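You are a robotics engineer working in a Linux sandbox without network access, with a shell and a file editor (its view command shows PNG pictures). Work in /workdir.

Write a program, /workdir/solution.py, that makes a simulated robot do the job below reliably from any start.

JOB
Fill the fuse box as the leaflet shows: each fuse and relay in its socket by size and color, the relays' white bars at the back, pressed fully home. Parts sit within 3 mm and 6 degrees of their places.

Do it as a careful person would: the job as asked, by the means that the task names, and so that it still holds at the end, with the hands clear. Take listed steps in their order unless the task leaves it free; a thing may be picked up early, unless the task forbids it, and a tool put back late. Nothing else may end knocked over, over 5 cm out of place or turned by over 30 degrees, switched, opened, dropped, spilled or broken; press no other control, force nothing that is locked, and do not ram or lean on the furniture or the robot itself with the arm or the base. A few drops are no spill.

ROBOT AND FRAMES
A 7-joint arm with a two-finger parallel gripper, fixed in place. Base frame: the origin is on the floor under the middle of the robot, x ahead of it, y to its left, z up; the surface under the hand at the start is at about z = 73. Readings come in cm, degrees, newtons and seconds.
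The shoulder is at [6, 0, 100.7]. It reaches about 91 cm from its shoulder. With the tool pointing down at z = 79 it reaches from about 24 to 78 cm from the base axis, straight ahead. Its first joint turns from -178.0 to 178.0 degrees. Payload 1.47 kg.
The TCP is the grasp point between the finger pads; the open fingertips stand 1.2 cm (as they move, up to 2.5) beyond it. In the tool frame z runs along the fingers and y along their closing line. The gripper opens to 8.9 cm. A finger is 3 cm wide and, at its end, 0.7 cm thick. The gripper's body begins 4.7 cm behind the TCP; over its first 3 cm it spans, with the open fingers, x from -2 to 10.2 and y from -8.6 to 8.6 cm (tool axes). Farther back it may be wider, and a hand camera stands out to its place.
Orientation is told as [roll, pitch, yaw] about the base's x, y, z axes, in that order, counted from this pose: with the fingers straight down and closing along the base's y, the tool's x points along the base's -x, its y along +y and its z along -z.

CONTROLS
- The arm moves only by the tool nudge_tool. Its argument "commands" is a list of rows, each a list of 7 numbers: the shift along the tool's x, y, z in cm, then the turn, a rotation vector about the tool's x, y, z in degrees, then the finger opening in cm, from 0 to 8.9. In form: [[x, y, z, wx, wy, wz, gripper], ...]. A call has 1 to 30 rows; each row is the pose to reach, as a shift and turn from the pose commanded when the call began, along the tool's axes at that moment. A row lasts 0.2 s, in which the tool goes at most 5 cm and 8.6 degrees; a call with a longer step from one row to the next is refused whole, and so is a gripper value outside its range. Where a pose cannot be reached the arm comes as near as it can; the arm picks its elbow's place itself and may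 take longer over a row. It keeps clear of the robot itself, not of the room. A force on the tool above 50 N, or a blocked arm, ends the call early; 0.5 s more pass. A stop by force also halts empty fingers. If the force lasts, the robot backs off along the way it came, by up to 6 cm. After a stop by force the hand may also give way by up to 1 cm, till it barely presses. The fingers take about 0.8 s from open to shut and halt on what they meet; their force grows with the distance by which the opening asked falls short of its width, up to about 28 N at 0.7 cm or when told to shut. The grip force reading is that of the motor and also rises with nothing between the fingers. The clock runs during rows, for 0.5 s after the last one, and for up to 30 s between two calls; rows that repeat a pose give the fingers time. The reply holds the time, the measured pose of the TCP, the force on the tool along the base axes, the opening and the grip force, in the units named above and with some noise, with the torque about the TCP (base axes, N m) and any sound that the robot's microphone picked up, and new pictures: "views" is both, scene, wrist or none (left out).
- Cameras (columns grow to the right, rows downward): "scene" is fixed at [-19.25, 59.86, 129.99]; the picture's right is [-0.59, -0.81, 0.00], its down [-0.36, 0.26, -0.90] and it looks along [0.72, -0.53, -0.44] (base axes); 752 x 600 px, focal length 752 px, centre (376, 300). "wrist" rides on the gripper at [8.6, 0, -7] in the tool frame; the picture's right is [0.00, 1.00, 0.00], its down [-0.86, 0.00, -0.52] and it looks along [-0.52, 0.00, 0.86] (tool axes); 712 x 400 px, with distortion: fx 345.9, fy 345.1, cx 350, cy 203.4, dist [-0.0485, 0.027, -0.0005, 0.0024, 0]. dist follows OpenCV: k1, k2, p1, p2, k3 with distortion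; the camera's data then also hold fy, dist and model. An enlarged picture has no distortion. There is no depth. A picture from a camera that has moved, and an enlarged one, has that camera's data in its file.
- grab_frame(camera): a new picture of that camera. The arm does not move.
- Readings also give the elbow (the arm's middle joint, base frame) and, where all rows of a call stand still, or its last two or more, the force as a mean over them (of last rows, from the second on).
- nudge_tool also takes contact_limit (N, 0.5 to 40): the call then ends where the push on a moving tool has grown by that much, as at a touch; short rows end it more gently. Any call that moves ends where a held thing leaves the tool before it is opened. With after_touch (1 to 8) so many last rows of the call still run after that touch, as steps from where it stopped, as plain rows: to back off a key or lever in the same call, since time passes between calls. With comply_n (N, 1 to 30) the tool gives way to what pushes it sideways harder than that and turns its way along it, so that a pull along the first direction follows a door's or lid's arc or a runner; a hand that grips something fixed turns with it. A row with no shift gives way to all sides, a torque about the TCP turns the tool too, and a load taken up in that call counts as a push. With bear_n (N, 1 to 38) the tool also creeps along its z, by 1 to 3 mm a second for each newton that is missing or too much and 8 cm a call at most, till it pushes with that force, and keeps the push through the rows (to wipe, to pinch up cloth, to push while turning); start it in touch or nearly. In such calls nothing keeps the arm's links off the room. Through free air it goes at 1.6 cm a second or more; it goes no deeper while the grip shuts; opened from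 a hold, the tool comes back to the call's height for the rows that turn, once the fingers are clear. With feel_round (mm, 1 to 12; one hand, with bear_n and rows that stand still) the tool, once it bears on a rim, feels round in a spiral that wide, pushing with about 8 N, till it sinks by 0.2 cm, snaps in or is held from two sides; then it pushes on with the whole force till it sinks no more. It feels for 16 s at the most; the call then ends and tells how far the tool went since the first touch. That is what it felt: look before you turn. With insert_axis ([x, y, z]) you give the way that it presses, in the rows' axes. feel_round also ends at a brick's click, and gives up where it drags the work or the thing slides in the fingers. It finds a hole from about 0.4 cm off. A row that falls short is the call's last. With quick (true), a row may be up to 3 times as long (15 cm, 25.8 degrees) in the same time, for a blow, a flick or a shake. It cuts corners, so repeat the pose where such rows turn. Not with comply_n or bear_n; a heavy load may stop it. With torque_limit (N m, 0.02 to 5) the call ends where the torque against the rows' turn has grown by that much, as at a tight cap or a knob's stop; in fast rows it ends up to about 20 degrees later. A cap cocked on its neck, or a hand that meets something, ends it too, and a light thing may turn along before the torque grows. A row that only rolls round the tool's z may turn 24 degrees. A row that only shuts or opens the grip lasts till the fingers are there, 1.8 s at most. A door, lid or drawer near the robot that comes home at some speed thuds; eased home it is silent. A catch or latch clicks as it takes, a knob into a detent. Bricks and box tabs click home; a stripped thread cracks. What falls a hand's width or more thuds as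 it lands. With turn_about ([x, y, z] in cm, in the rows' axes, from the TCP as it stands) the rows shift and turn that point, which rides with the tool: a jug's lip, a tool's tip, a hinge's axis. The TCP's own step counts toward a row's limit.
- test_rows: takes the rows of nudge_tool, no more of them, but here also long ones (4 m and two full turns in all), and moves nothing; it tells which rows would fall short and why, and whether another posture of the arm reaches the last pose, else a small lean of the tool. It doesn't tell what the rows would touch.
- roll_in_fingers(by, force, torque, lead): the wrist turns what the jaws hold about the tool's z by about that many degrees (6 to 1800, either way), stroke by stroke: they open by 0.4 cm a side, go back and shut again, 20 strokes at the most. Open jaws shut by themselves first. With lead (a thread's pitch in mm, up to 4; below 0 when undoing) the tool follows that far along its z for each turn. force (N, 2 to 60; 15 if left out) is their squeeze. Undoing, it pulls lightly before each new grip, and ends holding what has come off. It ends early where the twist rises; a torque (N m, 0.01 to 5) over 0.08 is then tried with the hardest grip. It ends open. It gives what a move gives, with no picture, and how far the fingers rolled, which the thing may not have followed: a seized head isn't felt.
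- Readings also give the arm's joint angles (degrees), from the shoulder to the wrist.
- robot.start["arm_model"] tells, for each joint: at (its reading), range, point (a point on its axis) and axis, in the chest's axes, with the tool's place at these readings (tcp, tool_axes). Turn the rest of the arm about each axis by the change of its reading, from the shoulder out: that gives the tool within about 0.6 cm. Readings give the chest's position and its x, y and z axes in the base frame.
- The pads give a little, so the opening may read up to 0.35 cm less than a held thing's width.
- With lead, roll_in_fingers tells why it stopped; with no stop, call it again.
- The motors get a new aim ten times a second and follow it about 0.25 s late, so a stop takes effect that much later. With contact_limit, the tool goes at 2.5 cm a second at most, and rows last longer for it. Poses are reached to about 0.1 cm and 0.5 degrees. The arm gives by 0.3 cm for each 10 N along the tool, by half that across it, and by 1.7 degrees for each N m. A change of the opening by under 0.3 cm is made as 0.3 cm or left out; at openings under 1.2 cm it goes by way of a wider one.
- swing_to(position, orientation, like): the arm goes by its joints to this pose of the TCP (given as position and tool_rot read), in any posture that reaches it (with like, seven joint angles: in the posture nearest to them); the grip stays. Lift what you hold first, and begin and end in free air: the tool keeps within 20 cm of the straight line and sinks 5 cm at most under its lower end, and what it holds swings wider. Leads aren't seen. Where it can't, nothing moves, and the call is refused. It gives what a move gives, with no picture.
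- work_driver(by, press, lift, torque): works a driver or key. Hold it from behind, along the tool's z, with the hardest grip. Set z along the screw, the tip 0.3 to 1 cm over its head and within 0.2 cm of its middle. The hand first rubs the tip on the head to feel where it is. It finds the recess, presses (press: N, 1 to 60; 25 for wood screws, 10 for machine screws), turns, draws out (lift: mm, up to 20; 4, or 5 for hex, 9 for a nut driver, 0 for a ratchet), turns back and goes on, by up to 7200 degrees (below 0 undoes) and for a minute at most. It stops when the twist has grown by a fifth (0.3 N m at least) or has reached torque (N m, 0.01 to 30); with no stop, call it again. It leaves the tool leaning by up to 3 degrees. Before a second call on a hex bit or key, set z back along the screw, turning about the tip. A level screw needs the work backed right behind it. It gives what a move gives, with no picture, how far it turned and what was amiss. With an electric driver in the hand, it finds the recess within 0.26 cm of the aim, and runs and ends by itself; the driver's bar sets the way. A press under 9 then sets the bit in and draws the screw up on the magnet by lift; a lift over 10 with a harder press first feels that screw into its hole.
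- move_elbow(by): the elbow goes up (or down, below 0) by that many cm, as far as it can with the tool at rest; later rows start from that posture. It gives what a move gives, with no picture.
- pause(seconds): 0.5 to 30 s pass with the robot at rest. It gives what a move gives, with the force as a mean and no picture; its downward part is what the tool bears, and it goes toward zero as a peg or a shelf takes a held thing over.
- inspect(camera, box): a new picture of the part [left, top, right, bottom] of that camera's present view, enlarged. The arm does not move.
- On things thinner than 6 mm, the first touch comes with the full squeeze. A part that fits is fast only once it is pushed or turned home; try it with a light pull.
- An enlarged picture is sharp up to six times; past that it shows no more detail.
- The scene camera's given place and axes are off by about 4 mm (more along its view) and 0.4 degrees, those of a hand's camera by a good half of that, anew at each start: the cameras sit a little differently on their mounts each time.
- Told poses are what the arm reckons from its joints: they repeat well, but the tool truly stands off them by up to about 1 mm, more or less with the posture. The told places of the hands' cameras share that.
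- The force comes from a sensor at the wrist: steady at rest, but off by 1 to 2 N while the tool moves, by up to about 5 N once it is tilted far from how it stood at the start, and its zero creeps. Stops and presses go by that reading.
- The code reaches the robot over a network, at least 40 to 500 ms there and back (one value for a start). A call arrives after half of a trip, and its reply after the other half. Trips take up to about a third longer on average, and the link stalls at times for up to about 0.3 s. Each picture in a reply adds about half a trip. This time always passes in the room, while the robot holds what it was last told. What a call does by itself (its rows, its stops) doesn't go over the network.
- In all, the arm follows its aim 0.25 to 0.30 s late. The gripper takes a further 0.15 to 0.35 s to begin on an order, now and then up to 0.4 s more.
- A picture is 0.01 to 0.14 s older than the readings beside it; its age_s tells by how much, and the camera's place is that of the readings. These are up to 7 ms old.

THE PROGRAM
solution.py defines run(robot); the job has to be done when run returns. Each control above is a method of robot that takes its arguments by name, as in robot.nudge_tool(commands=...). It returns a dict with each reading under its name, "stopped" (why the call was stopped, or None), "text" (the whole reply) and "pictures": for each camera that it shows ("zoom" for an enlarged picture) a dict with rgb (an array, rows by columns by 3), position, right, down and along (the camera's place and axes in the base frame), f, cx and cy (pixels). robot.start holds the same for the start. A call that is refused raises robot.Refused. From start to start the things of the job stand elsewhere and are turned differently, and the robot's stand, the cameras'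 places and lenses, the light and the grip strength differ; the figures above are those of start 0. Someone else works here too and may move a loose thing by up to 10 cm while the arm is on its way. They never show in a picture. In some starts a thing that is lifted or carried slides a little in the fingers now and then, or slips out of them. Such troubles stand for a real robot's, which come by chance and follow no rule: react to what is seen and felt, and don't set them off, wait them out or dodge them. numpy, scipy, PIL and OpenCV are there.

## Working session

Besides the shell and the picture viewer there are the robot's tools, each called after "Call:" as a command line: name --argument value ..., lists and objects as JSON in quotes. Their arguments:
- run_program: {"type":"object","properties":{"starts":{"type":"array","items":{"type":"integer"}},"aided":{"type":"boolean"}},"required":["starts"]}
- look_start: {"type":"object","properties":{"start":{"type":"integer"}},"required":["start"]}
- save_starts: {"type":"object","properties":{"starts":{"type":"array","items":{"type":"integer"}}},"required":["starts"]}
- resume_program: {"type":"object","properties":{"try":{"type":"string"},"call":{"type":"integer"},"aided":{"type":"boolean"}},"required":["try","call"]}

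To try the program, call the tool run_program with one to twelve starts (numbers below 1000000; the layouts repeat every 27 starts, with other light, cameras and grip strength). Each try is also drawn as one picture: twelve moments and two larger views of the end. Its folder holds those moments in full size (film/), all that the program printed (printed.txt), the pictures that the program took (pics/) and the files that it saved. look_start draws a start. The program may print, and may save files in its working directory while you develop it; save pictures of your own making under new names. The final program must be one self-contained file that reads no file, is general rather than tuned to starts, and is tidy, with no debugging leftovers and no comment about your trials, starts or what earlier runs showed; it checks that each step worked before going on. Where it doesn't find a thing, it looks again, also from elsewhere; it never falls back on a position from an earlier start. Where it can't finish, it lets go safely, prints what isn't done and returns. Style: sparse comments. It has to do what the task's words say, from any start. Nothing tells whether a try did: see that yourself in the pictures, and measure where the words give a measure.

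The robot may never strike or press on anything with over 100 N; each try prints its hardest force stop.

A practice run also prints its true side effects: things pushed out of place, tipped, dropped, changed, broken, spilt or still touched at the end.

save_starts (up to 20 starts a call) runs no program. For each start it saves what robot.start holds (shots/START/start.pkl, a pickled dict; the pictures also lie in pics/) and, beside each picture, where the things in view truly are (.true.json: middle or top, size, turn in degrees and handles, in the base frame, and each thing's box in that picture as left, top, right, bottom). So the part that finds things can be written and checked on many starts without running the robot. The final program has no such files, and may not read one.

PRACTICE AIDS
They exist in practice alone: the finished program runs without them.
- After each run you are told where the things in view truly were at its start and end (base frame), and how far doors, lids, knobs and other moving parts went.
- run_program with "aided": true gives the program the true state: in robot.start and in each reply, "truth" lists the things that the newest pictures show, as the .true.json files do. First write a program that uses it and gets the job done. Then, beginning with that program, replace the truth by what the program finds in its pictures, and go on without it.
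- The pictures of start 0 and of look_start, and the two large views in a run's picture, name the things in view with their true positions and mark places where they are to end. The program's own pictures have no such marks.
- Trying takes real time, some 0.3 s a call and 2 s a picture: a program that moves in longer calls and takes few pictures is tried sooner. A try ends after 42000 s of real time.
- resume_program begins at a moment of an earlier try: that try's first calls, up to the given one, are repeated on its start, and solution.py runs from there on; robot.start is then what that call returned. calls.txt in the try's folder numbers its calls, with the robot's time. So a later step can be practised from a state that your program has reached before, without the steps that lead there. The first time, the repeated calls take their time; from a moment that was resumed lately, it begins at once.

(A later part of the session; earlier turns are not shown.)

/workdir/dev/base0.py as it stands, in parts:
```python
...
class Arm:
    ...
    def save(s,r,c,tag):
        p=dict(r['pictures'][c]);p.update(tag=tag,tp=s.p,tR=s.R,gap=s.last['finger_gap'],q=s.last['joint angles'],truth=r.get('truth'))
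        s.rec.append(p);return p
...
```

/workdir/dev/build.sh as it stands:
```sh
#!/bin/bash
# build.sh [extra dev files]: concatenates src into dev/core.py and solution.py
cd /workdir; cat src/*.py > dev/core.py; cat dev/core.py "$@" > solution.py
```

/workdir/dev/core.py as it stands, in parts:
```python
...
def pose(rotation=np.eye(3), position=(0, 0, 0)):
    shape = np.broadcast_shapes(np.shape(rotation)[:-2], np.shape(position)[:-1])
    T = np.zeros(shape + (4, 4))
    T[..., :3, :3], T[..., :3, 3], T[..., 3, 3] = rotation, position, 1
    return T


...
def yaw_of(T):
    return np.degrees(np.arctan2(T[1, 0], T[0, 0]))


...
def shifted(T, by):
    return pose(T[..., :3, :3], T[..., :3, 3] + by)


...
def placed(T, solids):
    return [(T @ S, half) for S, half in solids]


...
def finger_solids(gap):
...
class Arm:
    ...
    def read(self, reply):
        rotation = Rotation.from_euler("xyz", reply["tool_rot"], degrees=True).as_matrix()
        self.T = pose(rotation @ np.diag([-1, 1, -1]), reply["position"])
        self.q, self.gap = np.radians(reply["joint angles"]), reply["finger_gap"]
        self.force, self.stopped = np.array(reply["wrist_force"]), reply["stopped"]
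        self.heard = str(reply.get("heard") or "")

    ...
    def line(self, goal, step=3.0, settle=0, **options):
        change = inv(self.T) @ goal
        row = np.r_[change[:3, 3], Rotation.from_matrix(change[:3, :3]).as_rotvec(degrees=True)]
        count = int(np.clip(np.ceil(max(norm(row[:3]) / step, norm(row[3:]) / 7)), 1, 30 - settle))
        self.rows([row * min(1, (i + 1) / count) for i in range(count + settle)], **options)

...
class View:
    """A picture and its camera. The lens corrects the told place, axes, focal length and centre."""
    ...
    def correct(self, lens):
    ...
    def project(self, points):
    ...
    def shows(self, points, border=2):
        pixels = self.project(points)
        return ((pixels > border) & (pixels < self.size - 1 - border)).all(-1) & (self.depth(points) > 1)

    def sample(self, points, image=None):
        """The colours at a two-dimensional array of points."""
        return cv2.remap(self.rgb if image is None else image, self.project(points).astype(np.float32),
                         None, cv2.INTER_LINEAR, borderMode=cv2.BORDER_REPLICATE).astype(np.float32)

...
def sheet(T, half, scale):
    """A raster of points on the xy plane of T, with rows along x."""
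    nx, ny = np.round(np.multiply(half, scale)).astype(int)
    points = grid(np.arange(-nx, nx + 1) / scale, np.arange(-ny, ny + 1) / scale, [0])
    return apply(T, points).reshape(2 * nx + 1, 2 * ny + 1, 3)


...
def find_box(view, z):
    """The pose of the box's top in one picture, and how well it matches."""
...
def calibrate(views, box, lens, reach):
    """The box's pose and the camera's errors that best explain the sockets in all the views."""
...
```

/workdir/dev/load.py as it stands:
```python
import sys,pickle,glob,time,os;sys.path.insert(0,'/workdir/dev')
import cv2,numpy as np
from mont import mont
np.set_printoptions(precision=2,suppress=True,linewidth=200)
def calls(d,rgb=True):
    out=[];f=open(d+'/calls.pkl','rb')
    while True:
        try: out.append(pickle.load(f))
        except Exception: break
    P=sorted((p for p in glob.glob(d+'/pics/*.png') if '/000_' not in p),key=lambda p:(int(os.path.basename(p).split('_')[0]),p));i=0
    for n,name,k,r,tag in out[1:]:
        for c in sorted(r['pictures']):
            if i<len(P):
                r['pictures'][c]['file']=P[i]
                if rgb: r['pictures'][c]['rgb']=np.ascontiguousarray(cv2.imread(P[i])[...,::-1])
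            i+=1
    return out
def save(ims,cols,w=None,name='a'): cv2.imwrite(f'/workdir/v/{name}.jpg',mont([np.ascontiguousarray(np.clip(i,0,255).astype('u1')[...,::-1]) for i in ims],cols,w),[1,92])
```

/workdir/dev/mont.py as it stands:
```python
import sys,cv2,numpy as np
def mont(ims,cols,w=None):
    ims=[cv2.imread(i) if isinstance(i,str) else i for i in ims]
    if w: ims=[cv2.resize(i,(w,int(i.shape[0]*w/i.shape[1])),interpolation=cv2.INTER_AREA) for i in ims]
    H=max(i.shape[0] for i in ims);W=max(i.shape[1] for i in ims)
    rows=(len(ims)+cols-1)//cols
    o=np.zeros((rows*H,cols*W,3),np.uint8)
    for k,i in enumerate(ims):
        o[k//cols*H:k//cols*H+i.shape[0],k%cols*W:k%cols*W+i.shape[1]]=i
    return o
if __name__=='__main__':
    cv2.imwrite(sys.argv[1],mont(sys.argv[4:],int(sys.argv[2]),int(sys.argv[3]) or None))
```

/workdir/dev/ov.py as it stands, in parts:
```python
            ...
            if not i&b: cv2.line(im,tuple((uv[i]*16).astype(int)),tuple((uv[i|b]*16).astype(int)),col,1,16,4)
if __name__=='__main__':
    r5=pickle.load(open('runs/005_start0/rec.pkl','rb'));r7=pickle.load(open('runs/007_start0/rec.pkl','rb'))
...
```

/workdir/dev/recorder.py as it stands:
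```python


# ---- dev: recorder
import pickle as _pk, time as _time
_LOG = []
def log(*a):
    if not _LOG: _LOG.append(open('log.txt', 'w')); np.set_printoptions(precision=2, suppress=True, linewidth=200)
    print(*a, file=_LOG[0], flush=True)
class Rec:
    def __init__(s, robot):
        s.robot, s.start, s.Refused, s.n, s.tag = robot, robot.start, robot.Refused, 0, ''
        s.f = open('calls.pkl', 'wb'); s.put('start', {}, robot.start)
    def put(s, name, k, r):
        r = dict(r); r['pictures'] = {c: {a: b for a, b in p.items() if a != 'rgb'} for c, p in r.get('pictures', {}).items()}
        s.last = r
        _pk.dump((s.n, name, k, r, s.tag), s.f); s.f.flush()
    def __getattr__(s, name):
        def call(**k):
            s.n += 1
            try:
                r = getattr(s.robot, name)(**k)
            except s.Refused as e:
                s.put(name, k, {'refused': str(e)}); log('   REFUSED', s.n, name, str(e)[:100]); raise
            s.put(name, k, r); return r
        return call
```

View /workdir/v/a.jpg

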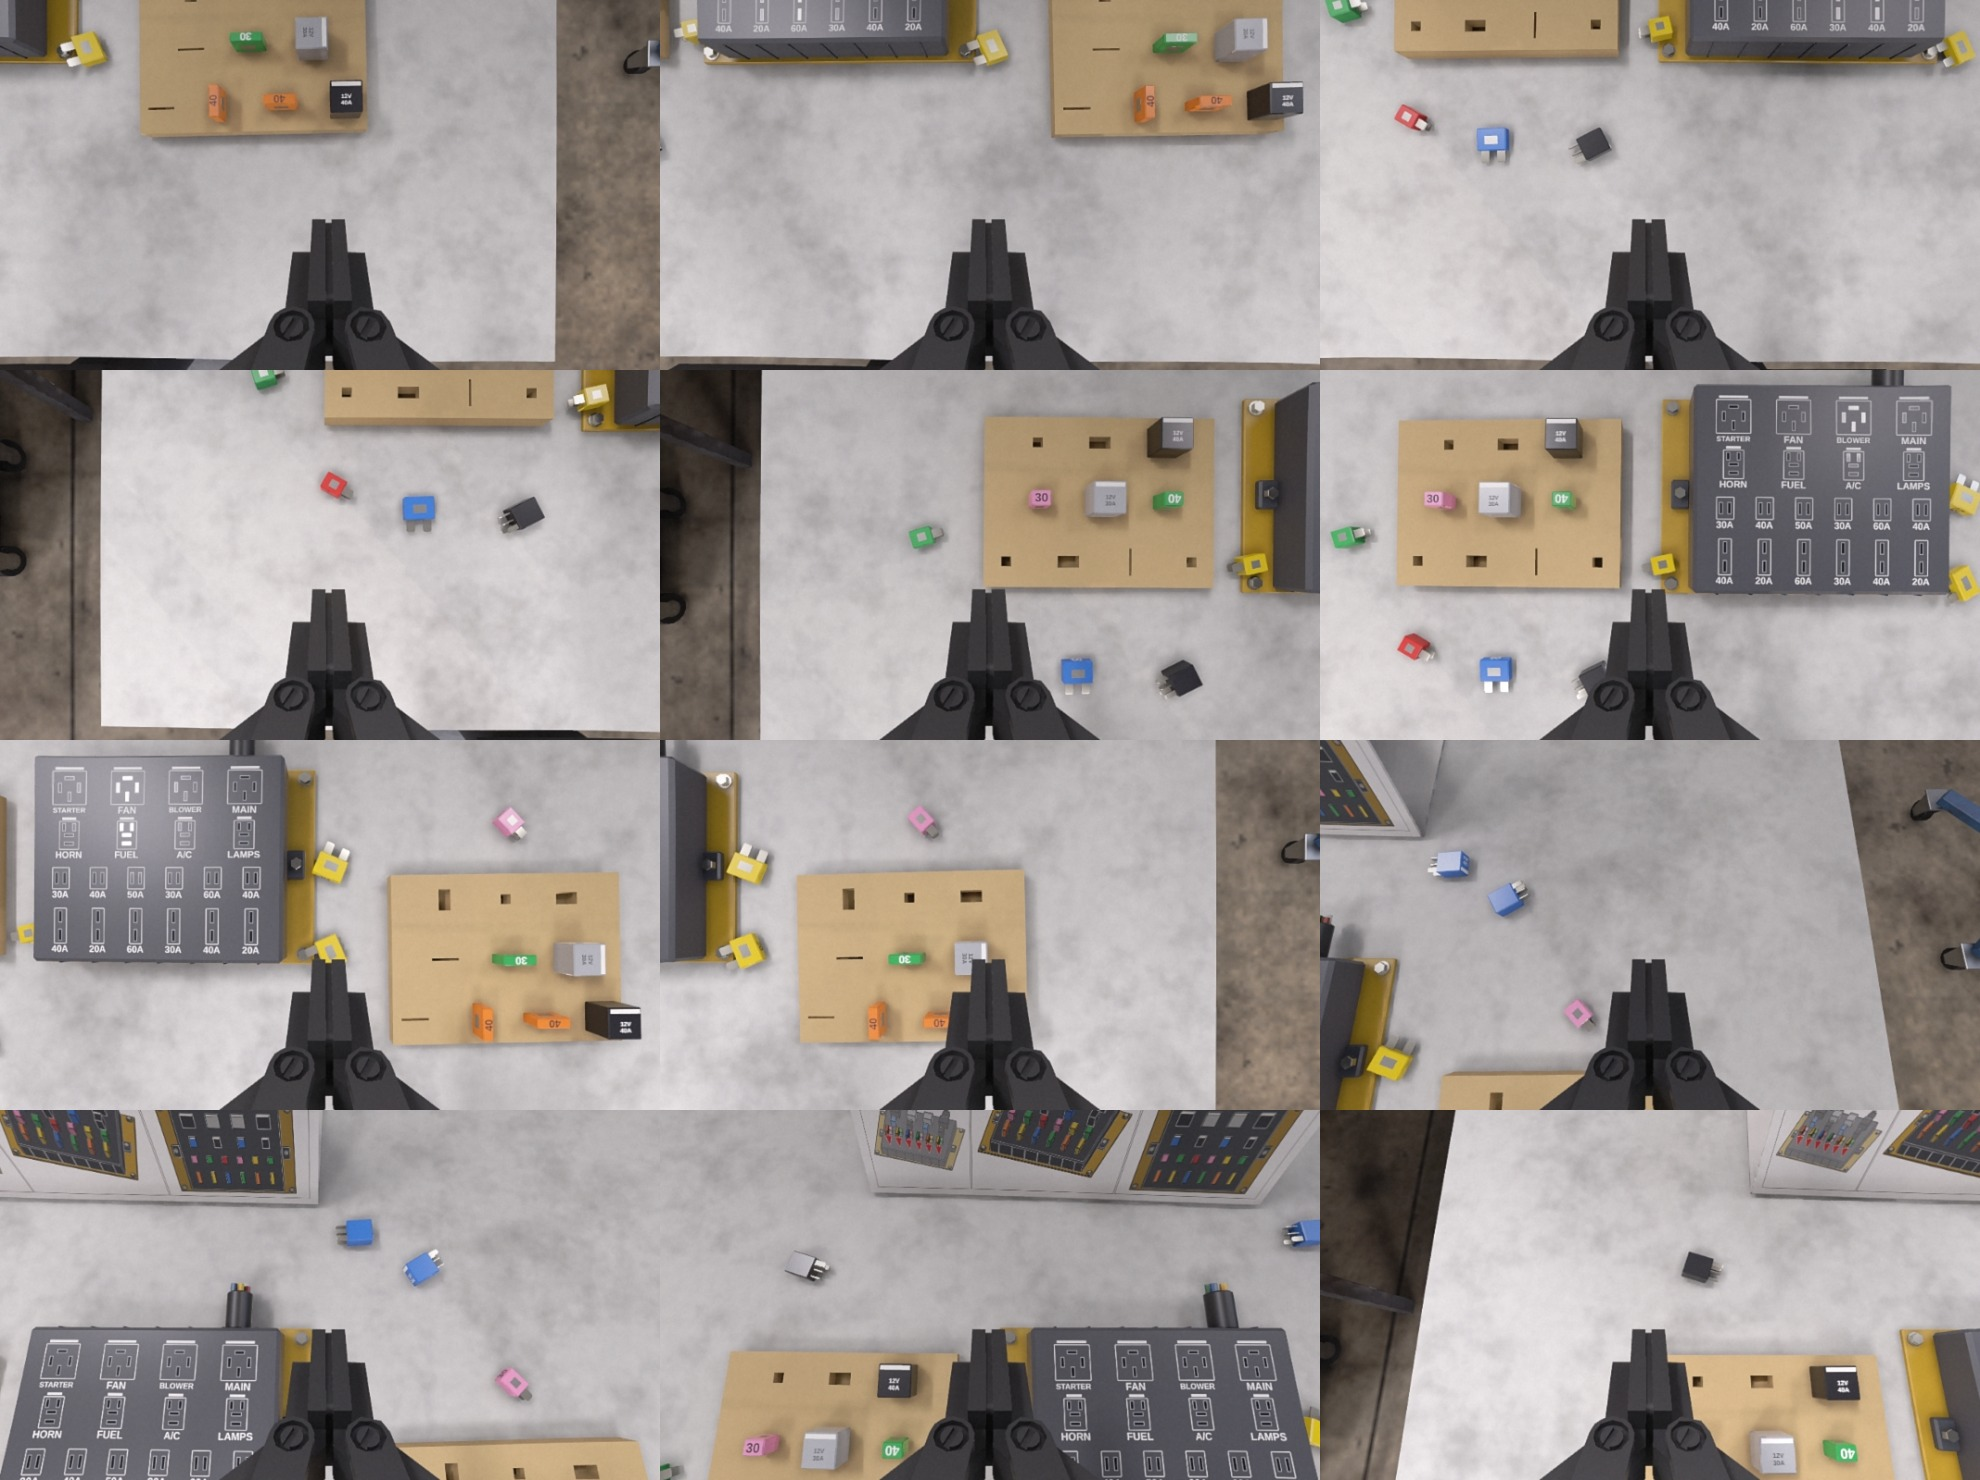

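View /workdir/start0/pics/000_scene.png

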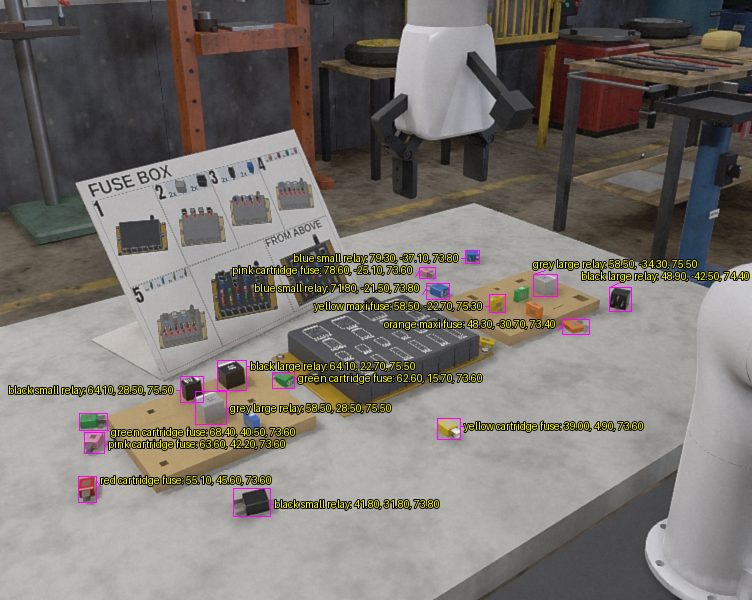

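```bash
cd /workdir/dev && cat > t3.py <<'E'
from load import *
ims=[]
for d in sorted(glob.glob('../runs/01[01]_start*')):
    C=calls(d,False)
    f=[p['file'] for n,name,k,r,t in C[1:] if t=='leaf' for c,p in r['pictures'].items() if c=='zoom']
    print(d,len(f))
    if f: ims.append(cv2.imread(f[0])[...,::-1])
print(ims[0].shape)
save(ims[:12],3,660)
E
python t3.py
```

```text
../runs/010_start1 2
../runs/010_start18 2
../runs/011_start0 2
../runs/011_start11 2
../runs/011_start14 2
../runs/011_start16 2
../runs/011_start19 2
../runs/011_start2 2
../runs/011_start26 2
../runs/011_start3 2
../runs/011_start4 2
../runs/011_start5 2
../runs/011_start6 2
../runs/011_start7 2
(398, 712, 3)
```

View /workdir/v/a.jpg

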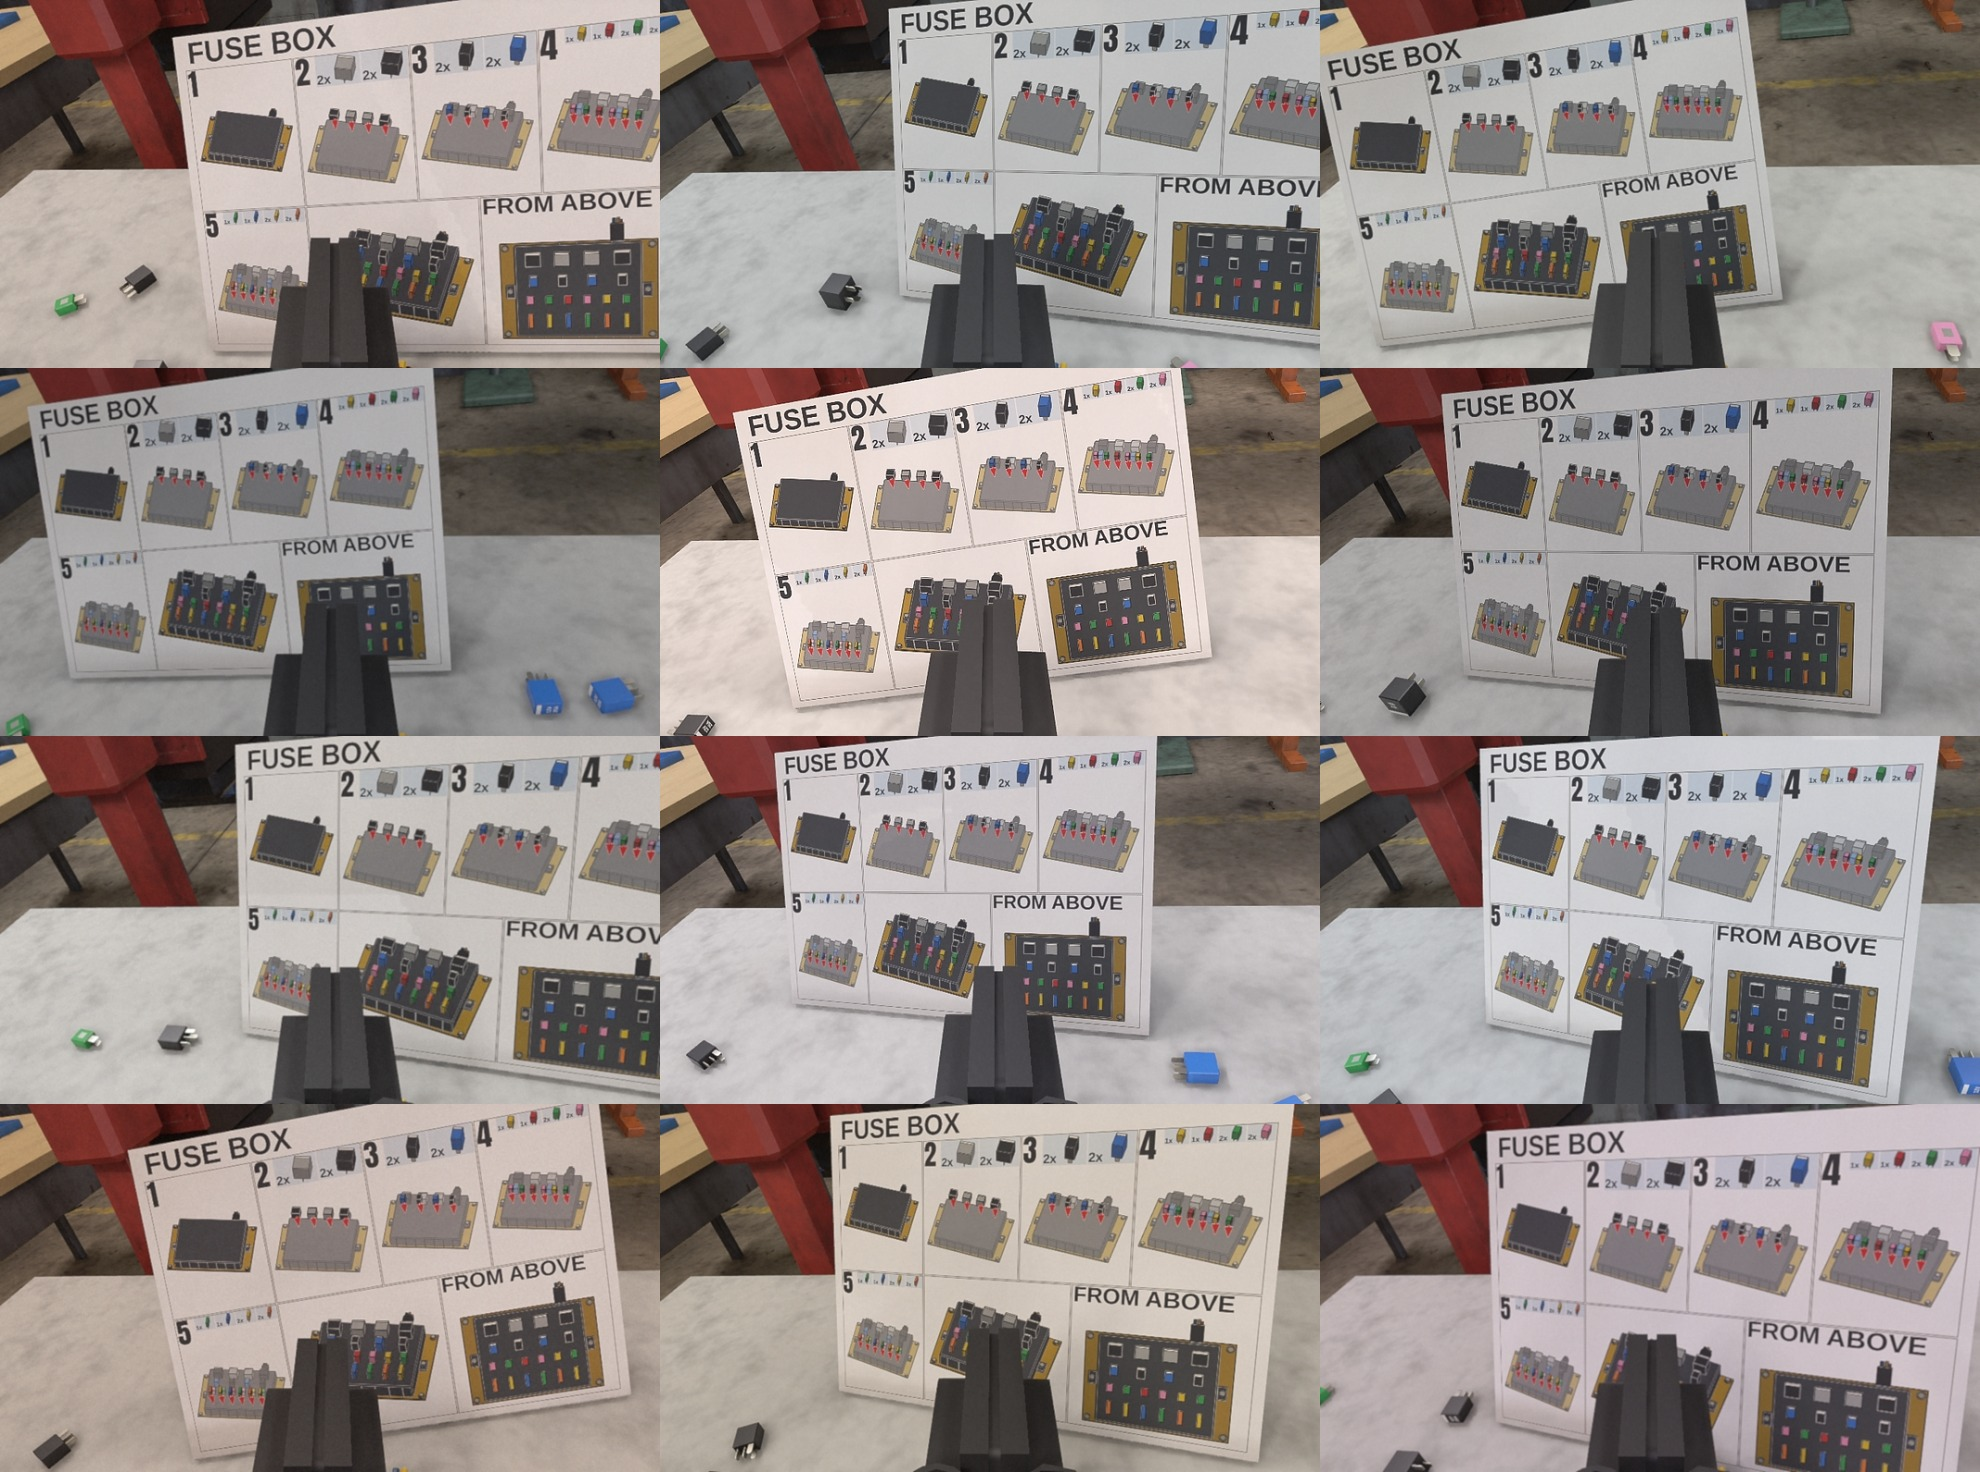

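```bash
cd /workdir/dev && cat > sess.py <<'E'
from load import *
from core import *
import core
class S: pass
def toolT(r): return pose(Rotation.from_euler("xyz", r["tool_rot"], degrees=True).as_matrix()@np.diag([-1,1,-1]), r["position"])
def session(d,fresh=False):
    C=calls(d);s=S();s.C=C;s.views=[];s.d=d
    f0=C[1][3]['pictures']['wrist']['f']
    for n,name,k,r,t in C[1:]:
        for c,p in r['pictures'].items():
            if 'rgb' not in p: continue
            T=toolT(r)
            if k.get('camera')=='scene': v=View(p)
            else: v=View(p,np.zeros(9),placed(T,finger_solids(r['finger_gap'])),f0)
            v.tag=t;v.cam=c;v.n=n;v.tool=T;v.gap=r['finger_gap'];v.truth=r.get('truth');v.scene=k.get('camera')=='scene';s.views.append(v)
    fn=d+'/cal.pkl'
    if os.path.exists(fn) and not fresh: s.box,s.lens=pickle.load(open(fn,'rb'))
    else:
        sc,box=find_box([v for v in s.views if v.tag=='first'][-1],77.2)
        V=[v for v in s.views if v.tag=='cal' and v.cam=='wrist']
        box,lens=calibrate(V,box,np.zeros(9),.8);box,lens=calibrate(V,box,lens,.3)
        s.box,s.lens=box,lens;pickle.dump((box,lens),open(fn,'wb'))
    for v in s.views:
        if not v.scene: v.correct(s.lens)
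    s.truth={}
    for n,name,k,r,t in C:
        for x in r.get('truth') or []: s.truth[(x['name'],tuple(np.round(x['centre'][:2])))]=x
    s.truth=list(s.truth.values())
    return s
RUNS=sorted(glob.glob('/workdir/runs/01[01]_start*'),key=lambda d:int(d.split('start')[-1]))
E
./build.sh dev/recorder.py dev/collect.py; cat > t4.py <<'E'
from sess import *
for d in RUNS:
    s=session(d)
    V=[v for v in s.views if v.tag=='cal' and v.cam=='zoom']
    b2,l2=calibrate(V,s.box,s.lens,.3)
    print(d[-8:],s.box[:3,3],round(yaw_of(s.box),2),s.lens,'|',b2[:3,3]-s.box[:3,3],l2)
print({t['name'] for t in s.truth})
for t in s.truth:
    if 'relay' not in t['name'] and not t['name'].endswith('fuse'): print(t)
E
python t4.py
```

```text
Traceback (most recent call last):
  File "/workdir/dev/t4.py", line 3, in <module>
    s=session(d)
  File "/workdir/dev/sess.py", line 12, in session
    T=toolT(r)
  File "/workdir/dev/sess.py", line 5, in toolT
    def toolT(r): return pose(Rotation.from_euler("xyz", r["tool_rot"], degrees=True).as_matrix()@np.diag([-1,1,-1]), r["position"])
                                                         ~^^^^^^^^^^^^
KeyError: 'tool_rot'
```

```bash
cd /workdir/dev && python - <<'E'
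import re
s=open('sess.py').read()
s=s.replace("""    for n,name,k,r,t in C[1:]:
        for c,p in r['pictures'].items():
            if 'rgb' not in p: continue
            T=toolT(r)
""","""    last=C[0][3]
    for n,name,k,r,t in C[1:]:
        if 'tool_rot' in r: last=r
        for c,p in r['pictures'].items():
            if 'rgb' not in p: continue
            T=toolT(last)
""").replace("r['finger_gap']","last['finger_gap']")
open('sess.py','w').write(s)
E
python t4.py
```

```text
1_start0 [59.49 -0.03 77.24] 0.17 [-0.02 -0.06  0.26  0.03  0.1  -0.14  0.02 -0.19  0.22] | [-0.   -0.    0.01] [-0.01 -0.05  0.26  0.06  0.12 -0.17  0.01  0.01  0.15]
0_start1 [64.48  0.03 77.26] 0.06 [ 0.07 -0.28 -0.45 -0.05  0.   -0.11 -0.19 -0.25 -0.38] | [-0. -0.  0.] [ 0.07 -0.27 -0.48 -0.07 -0.01 -0.08 -0.02 -0.31 -0.19]
1_start2 [59.48 -0.04 77.29] 0.14 [-0.07 -0.1  -0.52  0.09 -0.05 -0.24 -0.16  0.02  0.01] | [-0.01 -0.    0.02] [-0.08 -0.09 -0.5   0.08 -0.01 -0.2  -0.28  0.15  0.2 ]
1_start3 [64.46 -5.09 77.25] 0.04 [ 0.4  -0.16 -0.18  0.04 -0.13 -0.04  0.02  0.13  0.05] | [-0.  0.  0.] [ 0.39 -0.15 -0.19  0.07 -0.12  0.    0.06  0.1   0.16]
1_start4 [59.51  0.01 77.25] -0.01 [ 0.03  0.1  -0.   -0.02  0.03 -0.09 -0.   -0.03 -0.02] | [-0.    0.    0.01] [ 0.04  0.09 -0.01 -0.03  0.06 -0.15  0.02  0.32 -0.08]
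1_start5 [64.5  -5.04 77.22] 0.13 [ 0.08 -0.04 -0.41  0.02 -0.17 -0.2   0.04  0.07  0.12] | [-0.   -0.    0.02] [ 0.08 -0.02 -0.39  0.04 -0.11 -0.23 -0.08  0.4   0.21]
1_start6 [59.48  4.99 77.14] 0.15 [ 0.08 -0.11 -0.46 -0.02 -0.03 -0.04 -0.19 -0.11 -0.29] | [-0.01 -0.01  0.02] [ 0.07 -0.1  -0.47 -0.02  0.05 -0.11 -0.18  0.26 -0.08]
1_start7 [64.49 -0.02 77.28] -0.18 [ 0.16 -0.01 -0.27  0.19 -0.27 -0.04 -0.1   0.57  0.09] | [-0.    0.    0.01] [ 0.15  0.   -0.27  0.2  -0.29 -0.01 -0.1   0.31  0.21]
_start11 [64.46 -0.   77.23] 0.12 [ 0.12 -0.15  0.06 -0.12 -0.03 -0.16 -0.    0.18 -0.23] | [-0.    0.    0.02] [ 0.12 -0.13  0.03 -0.08 -0.04 -0.11  0.11  0.02 -0.18]
_start14 [69.5  -9.94 77.2 ] 0.19 [ 0.11 -0.02  0.25  0.09  0.24 -0.17 -0.07 -0.01  0.19] | [-0.    0.    0.01] [ 0.11 -0.01  0.21  0.1   0.25 -0.17  0.14 -0.02  0.18]
_start16 [64.47 10.   77.23] -0.04 [ 0.06 -0.3   0.17 -0.02 -0.17 -0.01 -0.06  0.17 -0.16] | [-0.    0.    0.02] [ 0.07 -0.27  0.14  0.01 -0.14  0.02  0.03  0.43 -0.07]
_start18 [69.47 -0.13 77.2 ] -0.12 [ 0.26 -0.12 -0.09  0.17 -0.22  0.11 -0.03  0.31  0.14] | [ 0.   -0.   -0.01] [ 0.26 -0.12 -0.05  0.17 -0.14  0.09 -0.16  0.68  0.24]
_start19 [59.53 -0.01 77.25] 0.02 [-0.   -0.11 -0.48 -0.07  0.12  0.1  -0.05 -0.08 -0.09] | [-0. -0.  0.] [-0.01 -0.1  -0.47 -0.04  0.14  0.09 -0.08 -0.08 -0.05]
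_start26 [59.5  -5.03 77.18] -0.08 [ 0.17 -0.33  0.39 -0.07 -0.02  0.05  0.03  0.05 -0.13] | [-0.   -0.    0.01] [ 0.16 -0.33  0.38 -0.06  0.    0.04  0.07 -0.02 -0.12]
{'green cartridge fuse', 'yellow maxi fuse', 'black small relay', 'orange maxi fuse', 'pink cartridge fuse', 'black large relay', 'yellow cartridge fuse', 'red cartridge fuse', 'blue small relay', 'grey large relay'}
```

```bash
cd /workdir/dev && cat > t5.py <<'E'
from sess import *
s=session('/workdir/runs/011_start7')
def ortho(v,T,half,scale,gridstep=1):
    P=sheet(T,half,scale);im=v.sample(P)*v.shows(P,0)[...,None];im=np.ascontiguousarray(im[::-1,::-1]).astype('u1')
    o=im.copy()
    for i in range(-int(half[0]),int(half[0])+1):
        if i%gridstep==0:
            r=int(round((half[0]-i)*scale));cv2.line(o,(0,r),(im.shape[1],r),(255,0,0) if i%5==0 else (0,255,255),1);cv2.putText(im,str(i),(2,r),0,.4,(255,0,0),1)
    for i in range(-int(half[1]),int(half[1])+1):
        if i%gridstep==0:
            r=int(round((half[1]-i)*scale));cv2.line(o,(r,0),(r,im.shape[0]),(255,0,0) if i%5==0 else (0,255,255),1);cv2.putText(im,str(i),(r,12),0,.4,(255,0,0),1)
    return cv2.addWeighted(im,.75,o,.25,0)
if __name__=='__main__':
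    V=[v for v in s.views if v.tag=='survey']
    T=shifted(s.box,[0,0,-3.7])
    save([ortho(V[i],T,(15,17),28) for i in (5,6,2,9)],2)
E
python t5.py
```

```text
(no output)
```

View /workdir/v/a.jpg

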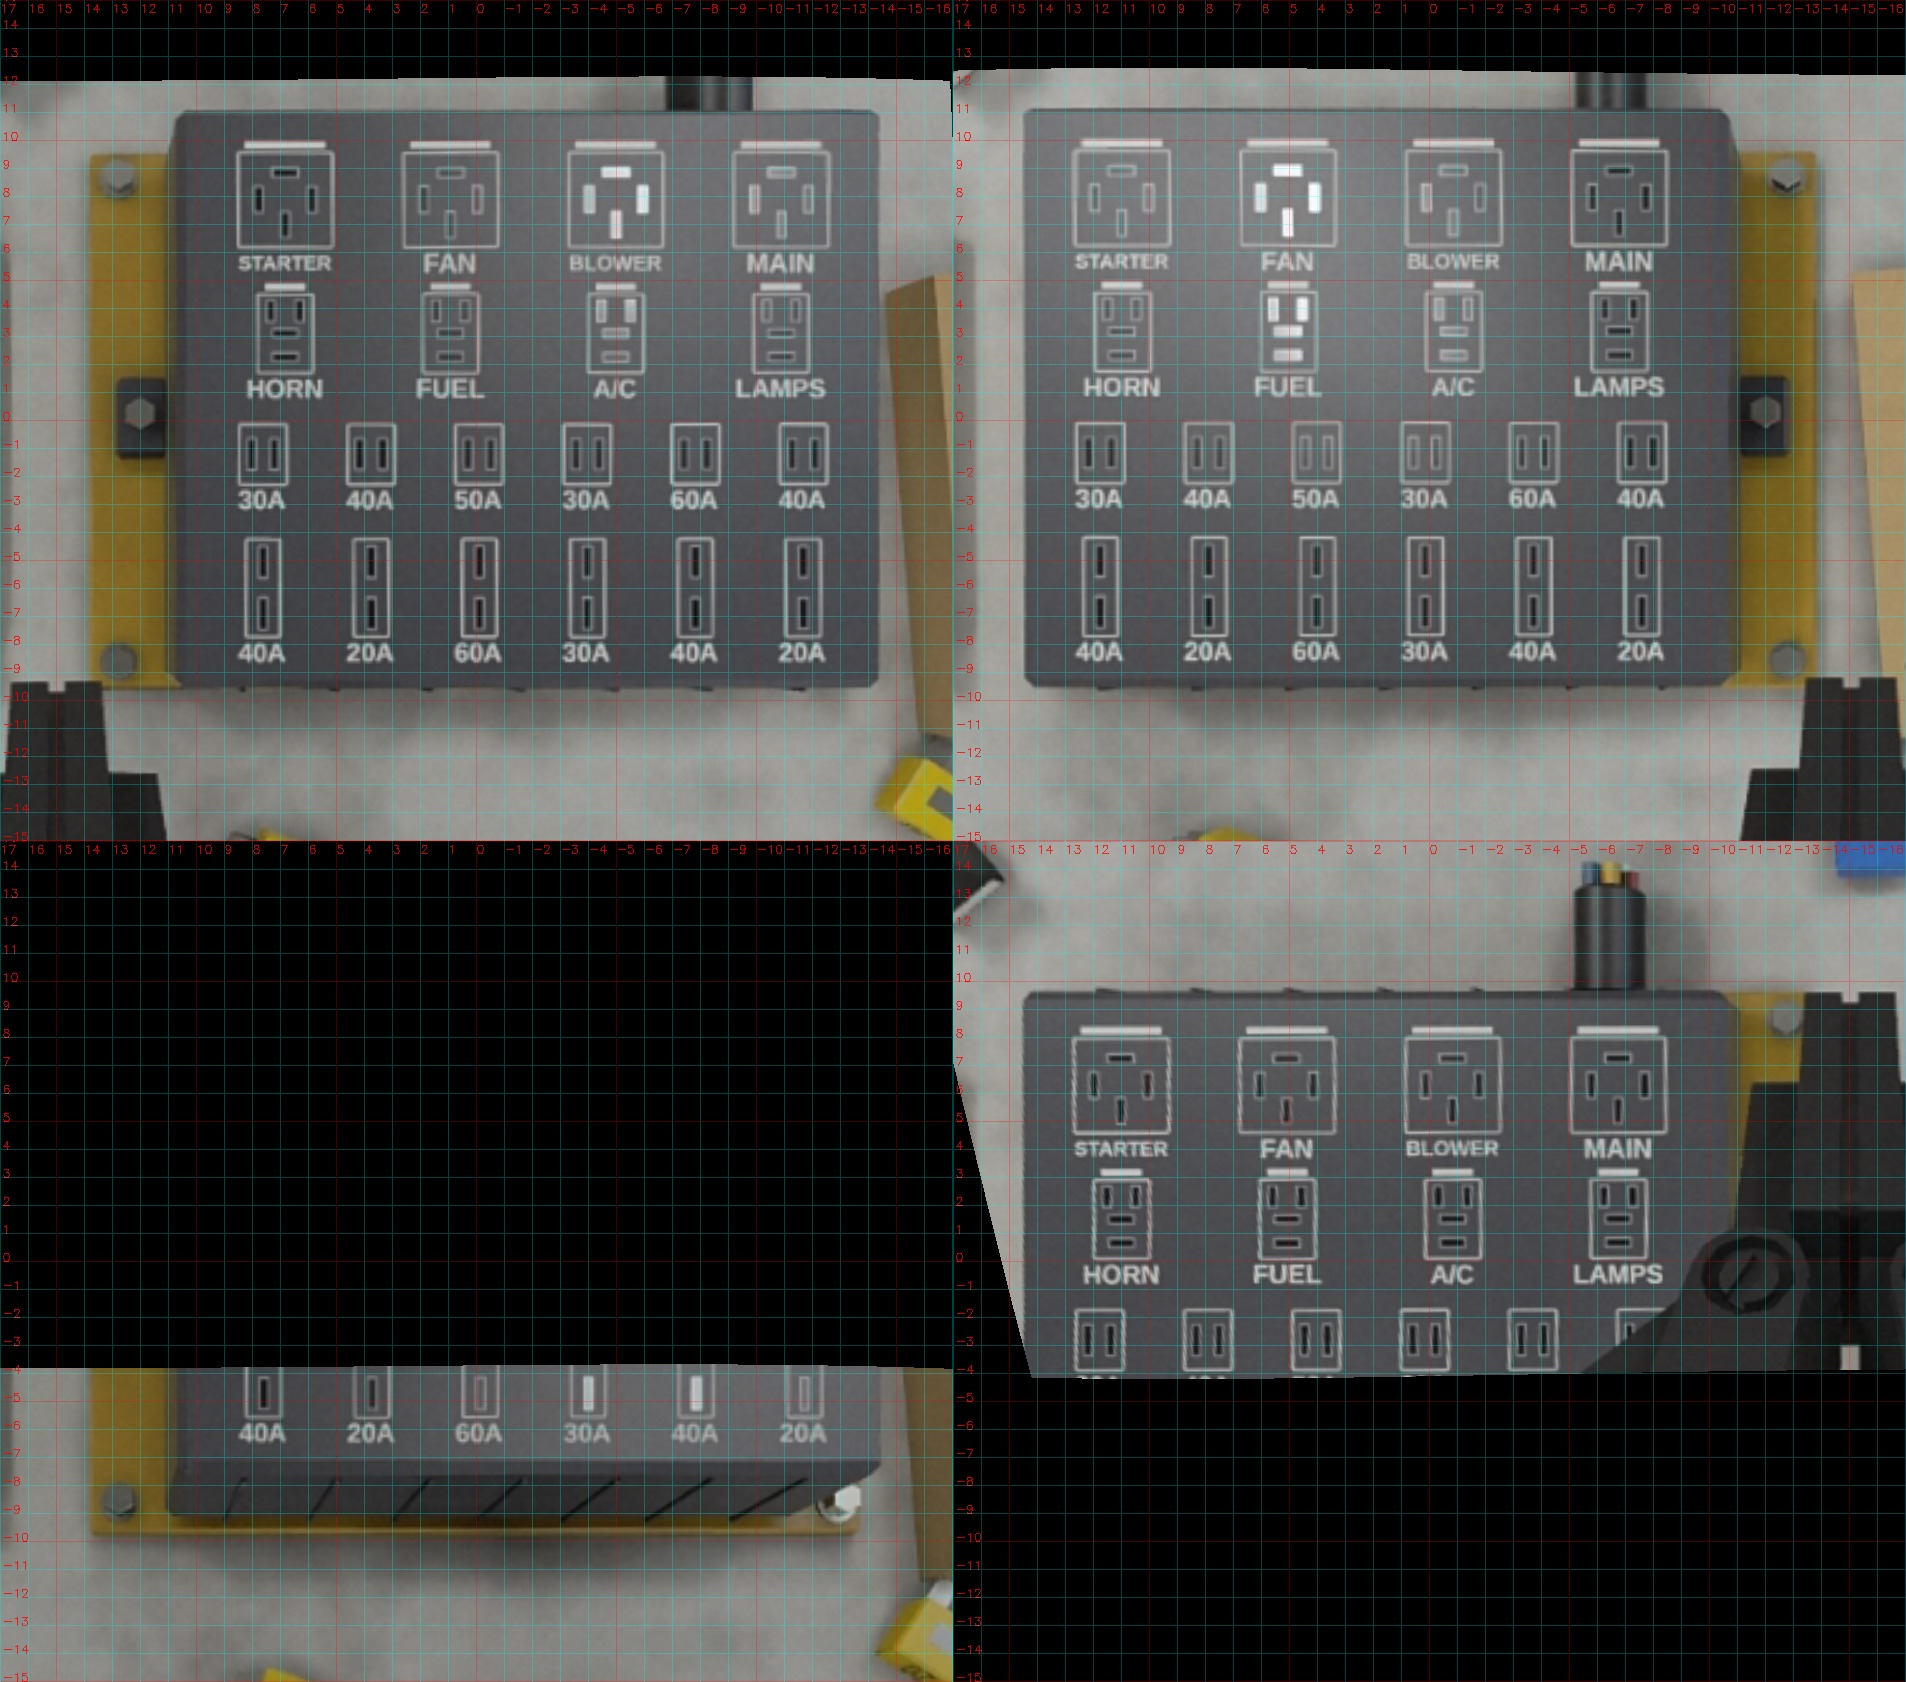

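```bash
cd /workdir/dev
cat > t6.py <<'E'
from sess import *
s=session(sys.argv[1])
V=[v for v in s.views if isinstance(v.tag,tuple)]
print(len(V),V[0].rgb.shape,V[0].zoom)
ims=[]
for v in V:
    c=v.project(np.array(v.tag[1]['centre'])).astype(int);x=np.clip(c[0]-200,0,v.size[0]-400)
    ims.append(cv2.resize(v.rgb[:,x:x+400],(400,400)))
save(ims[:42],7,280)
E
python t6.py ../runs/011_start5
```

```text
52 (398, 712, 3) 5.172015033246604
```

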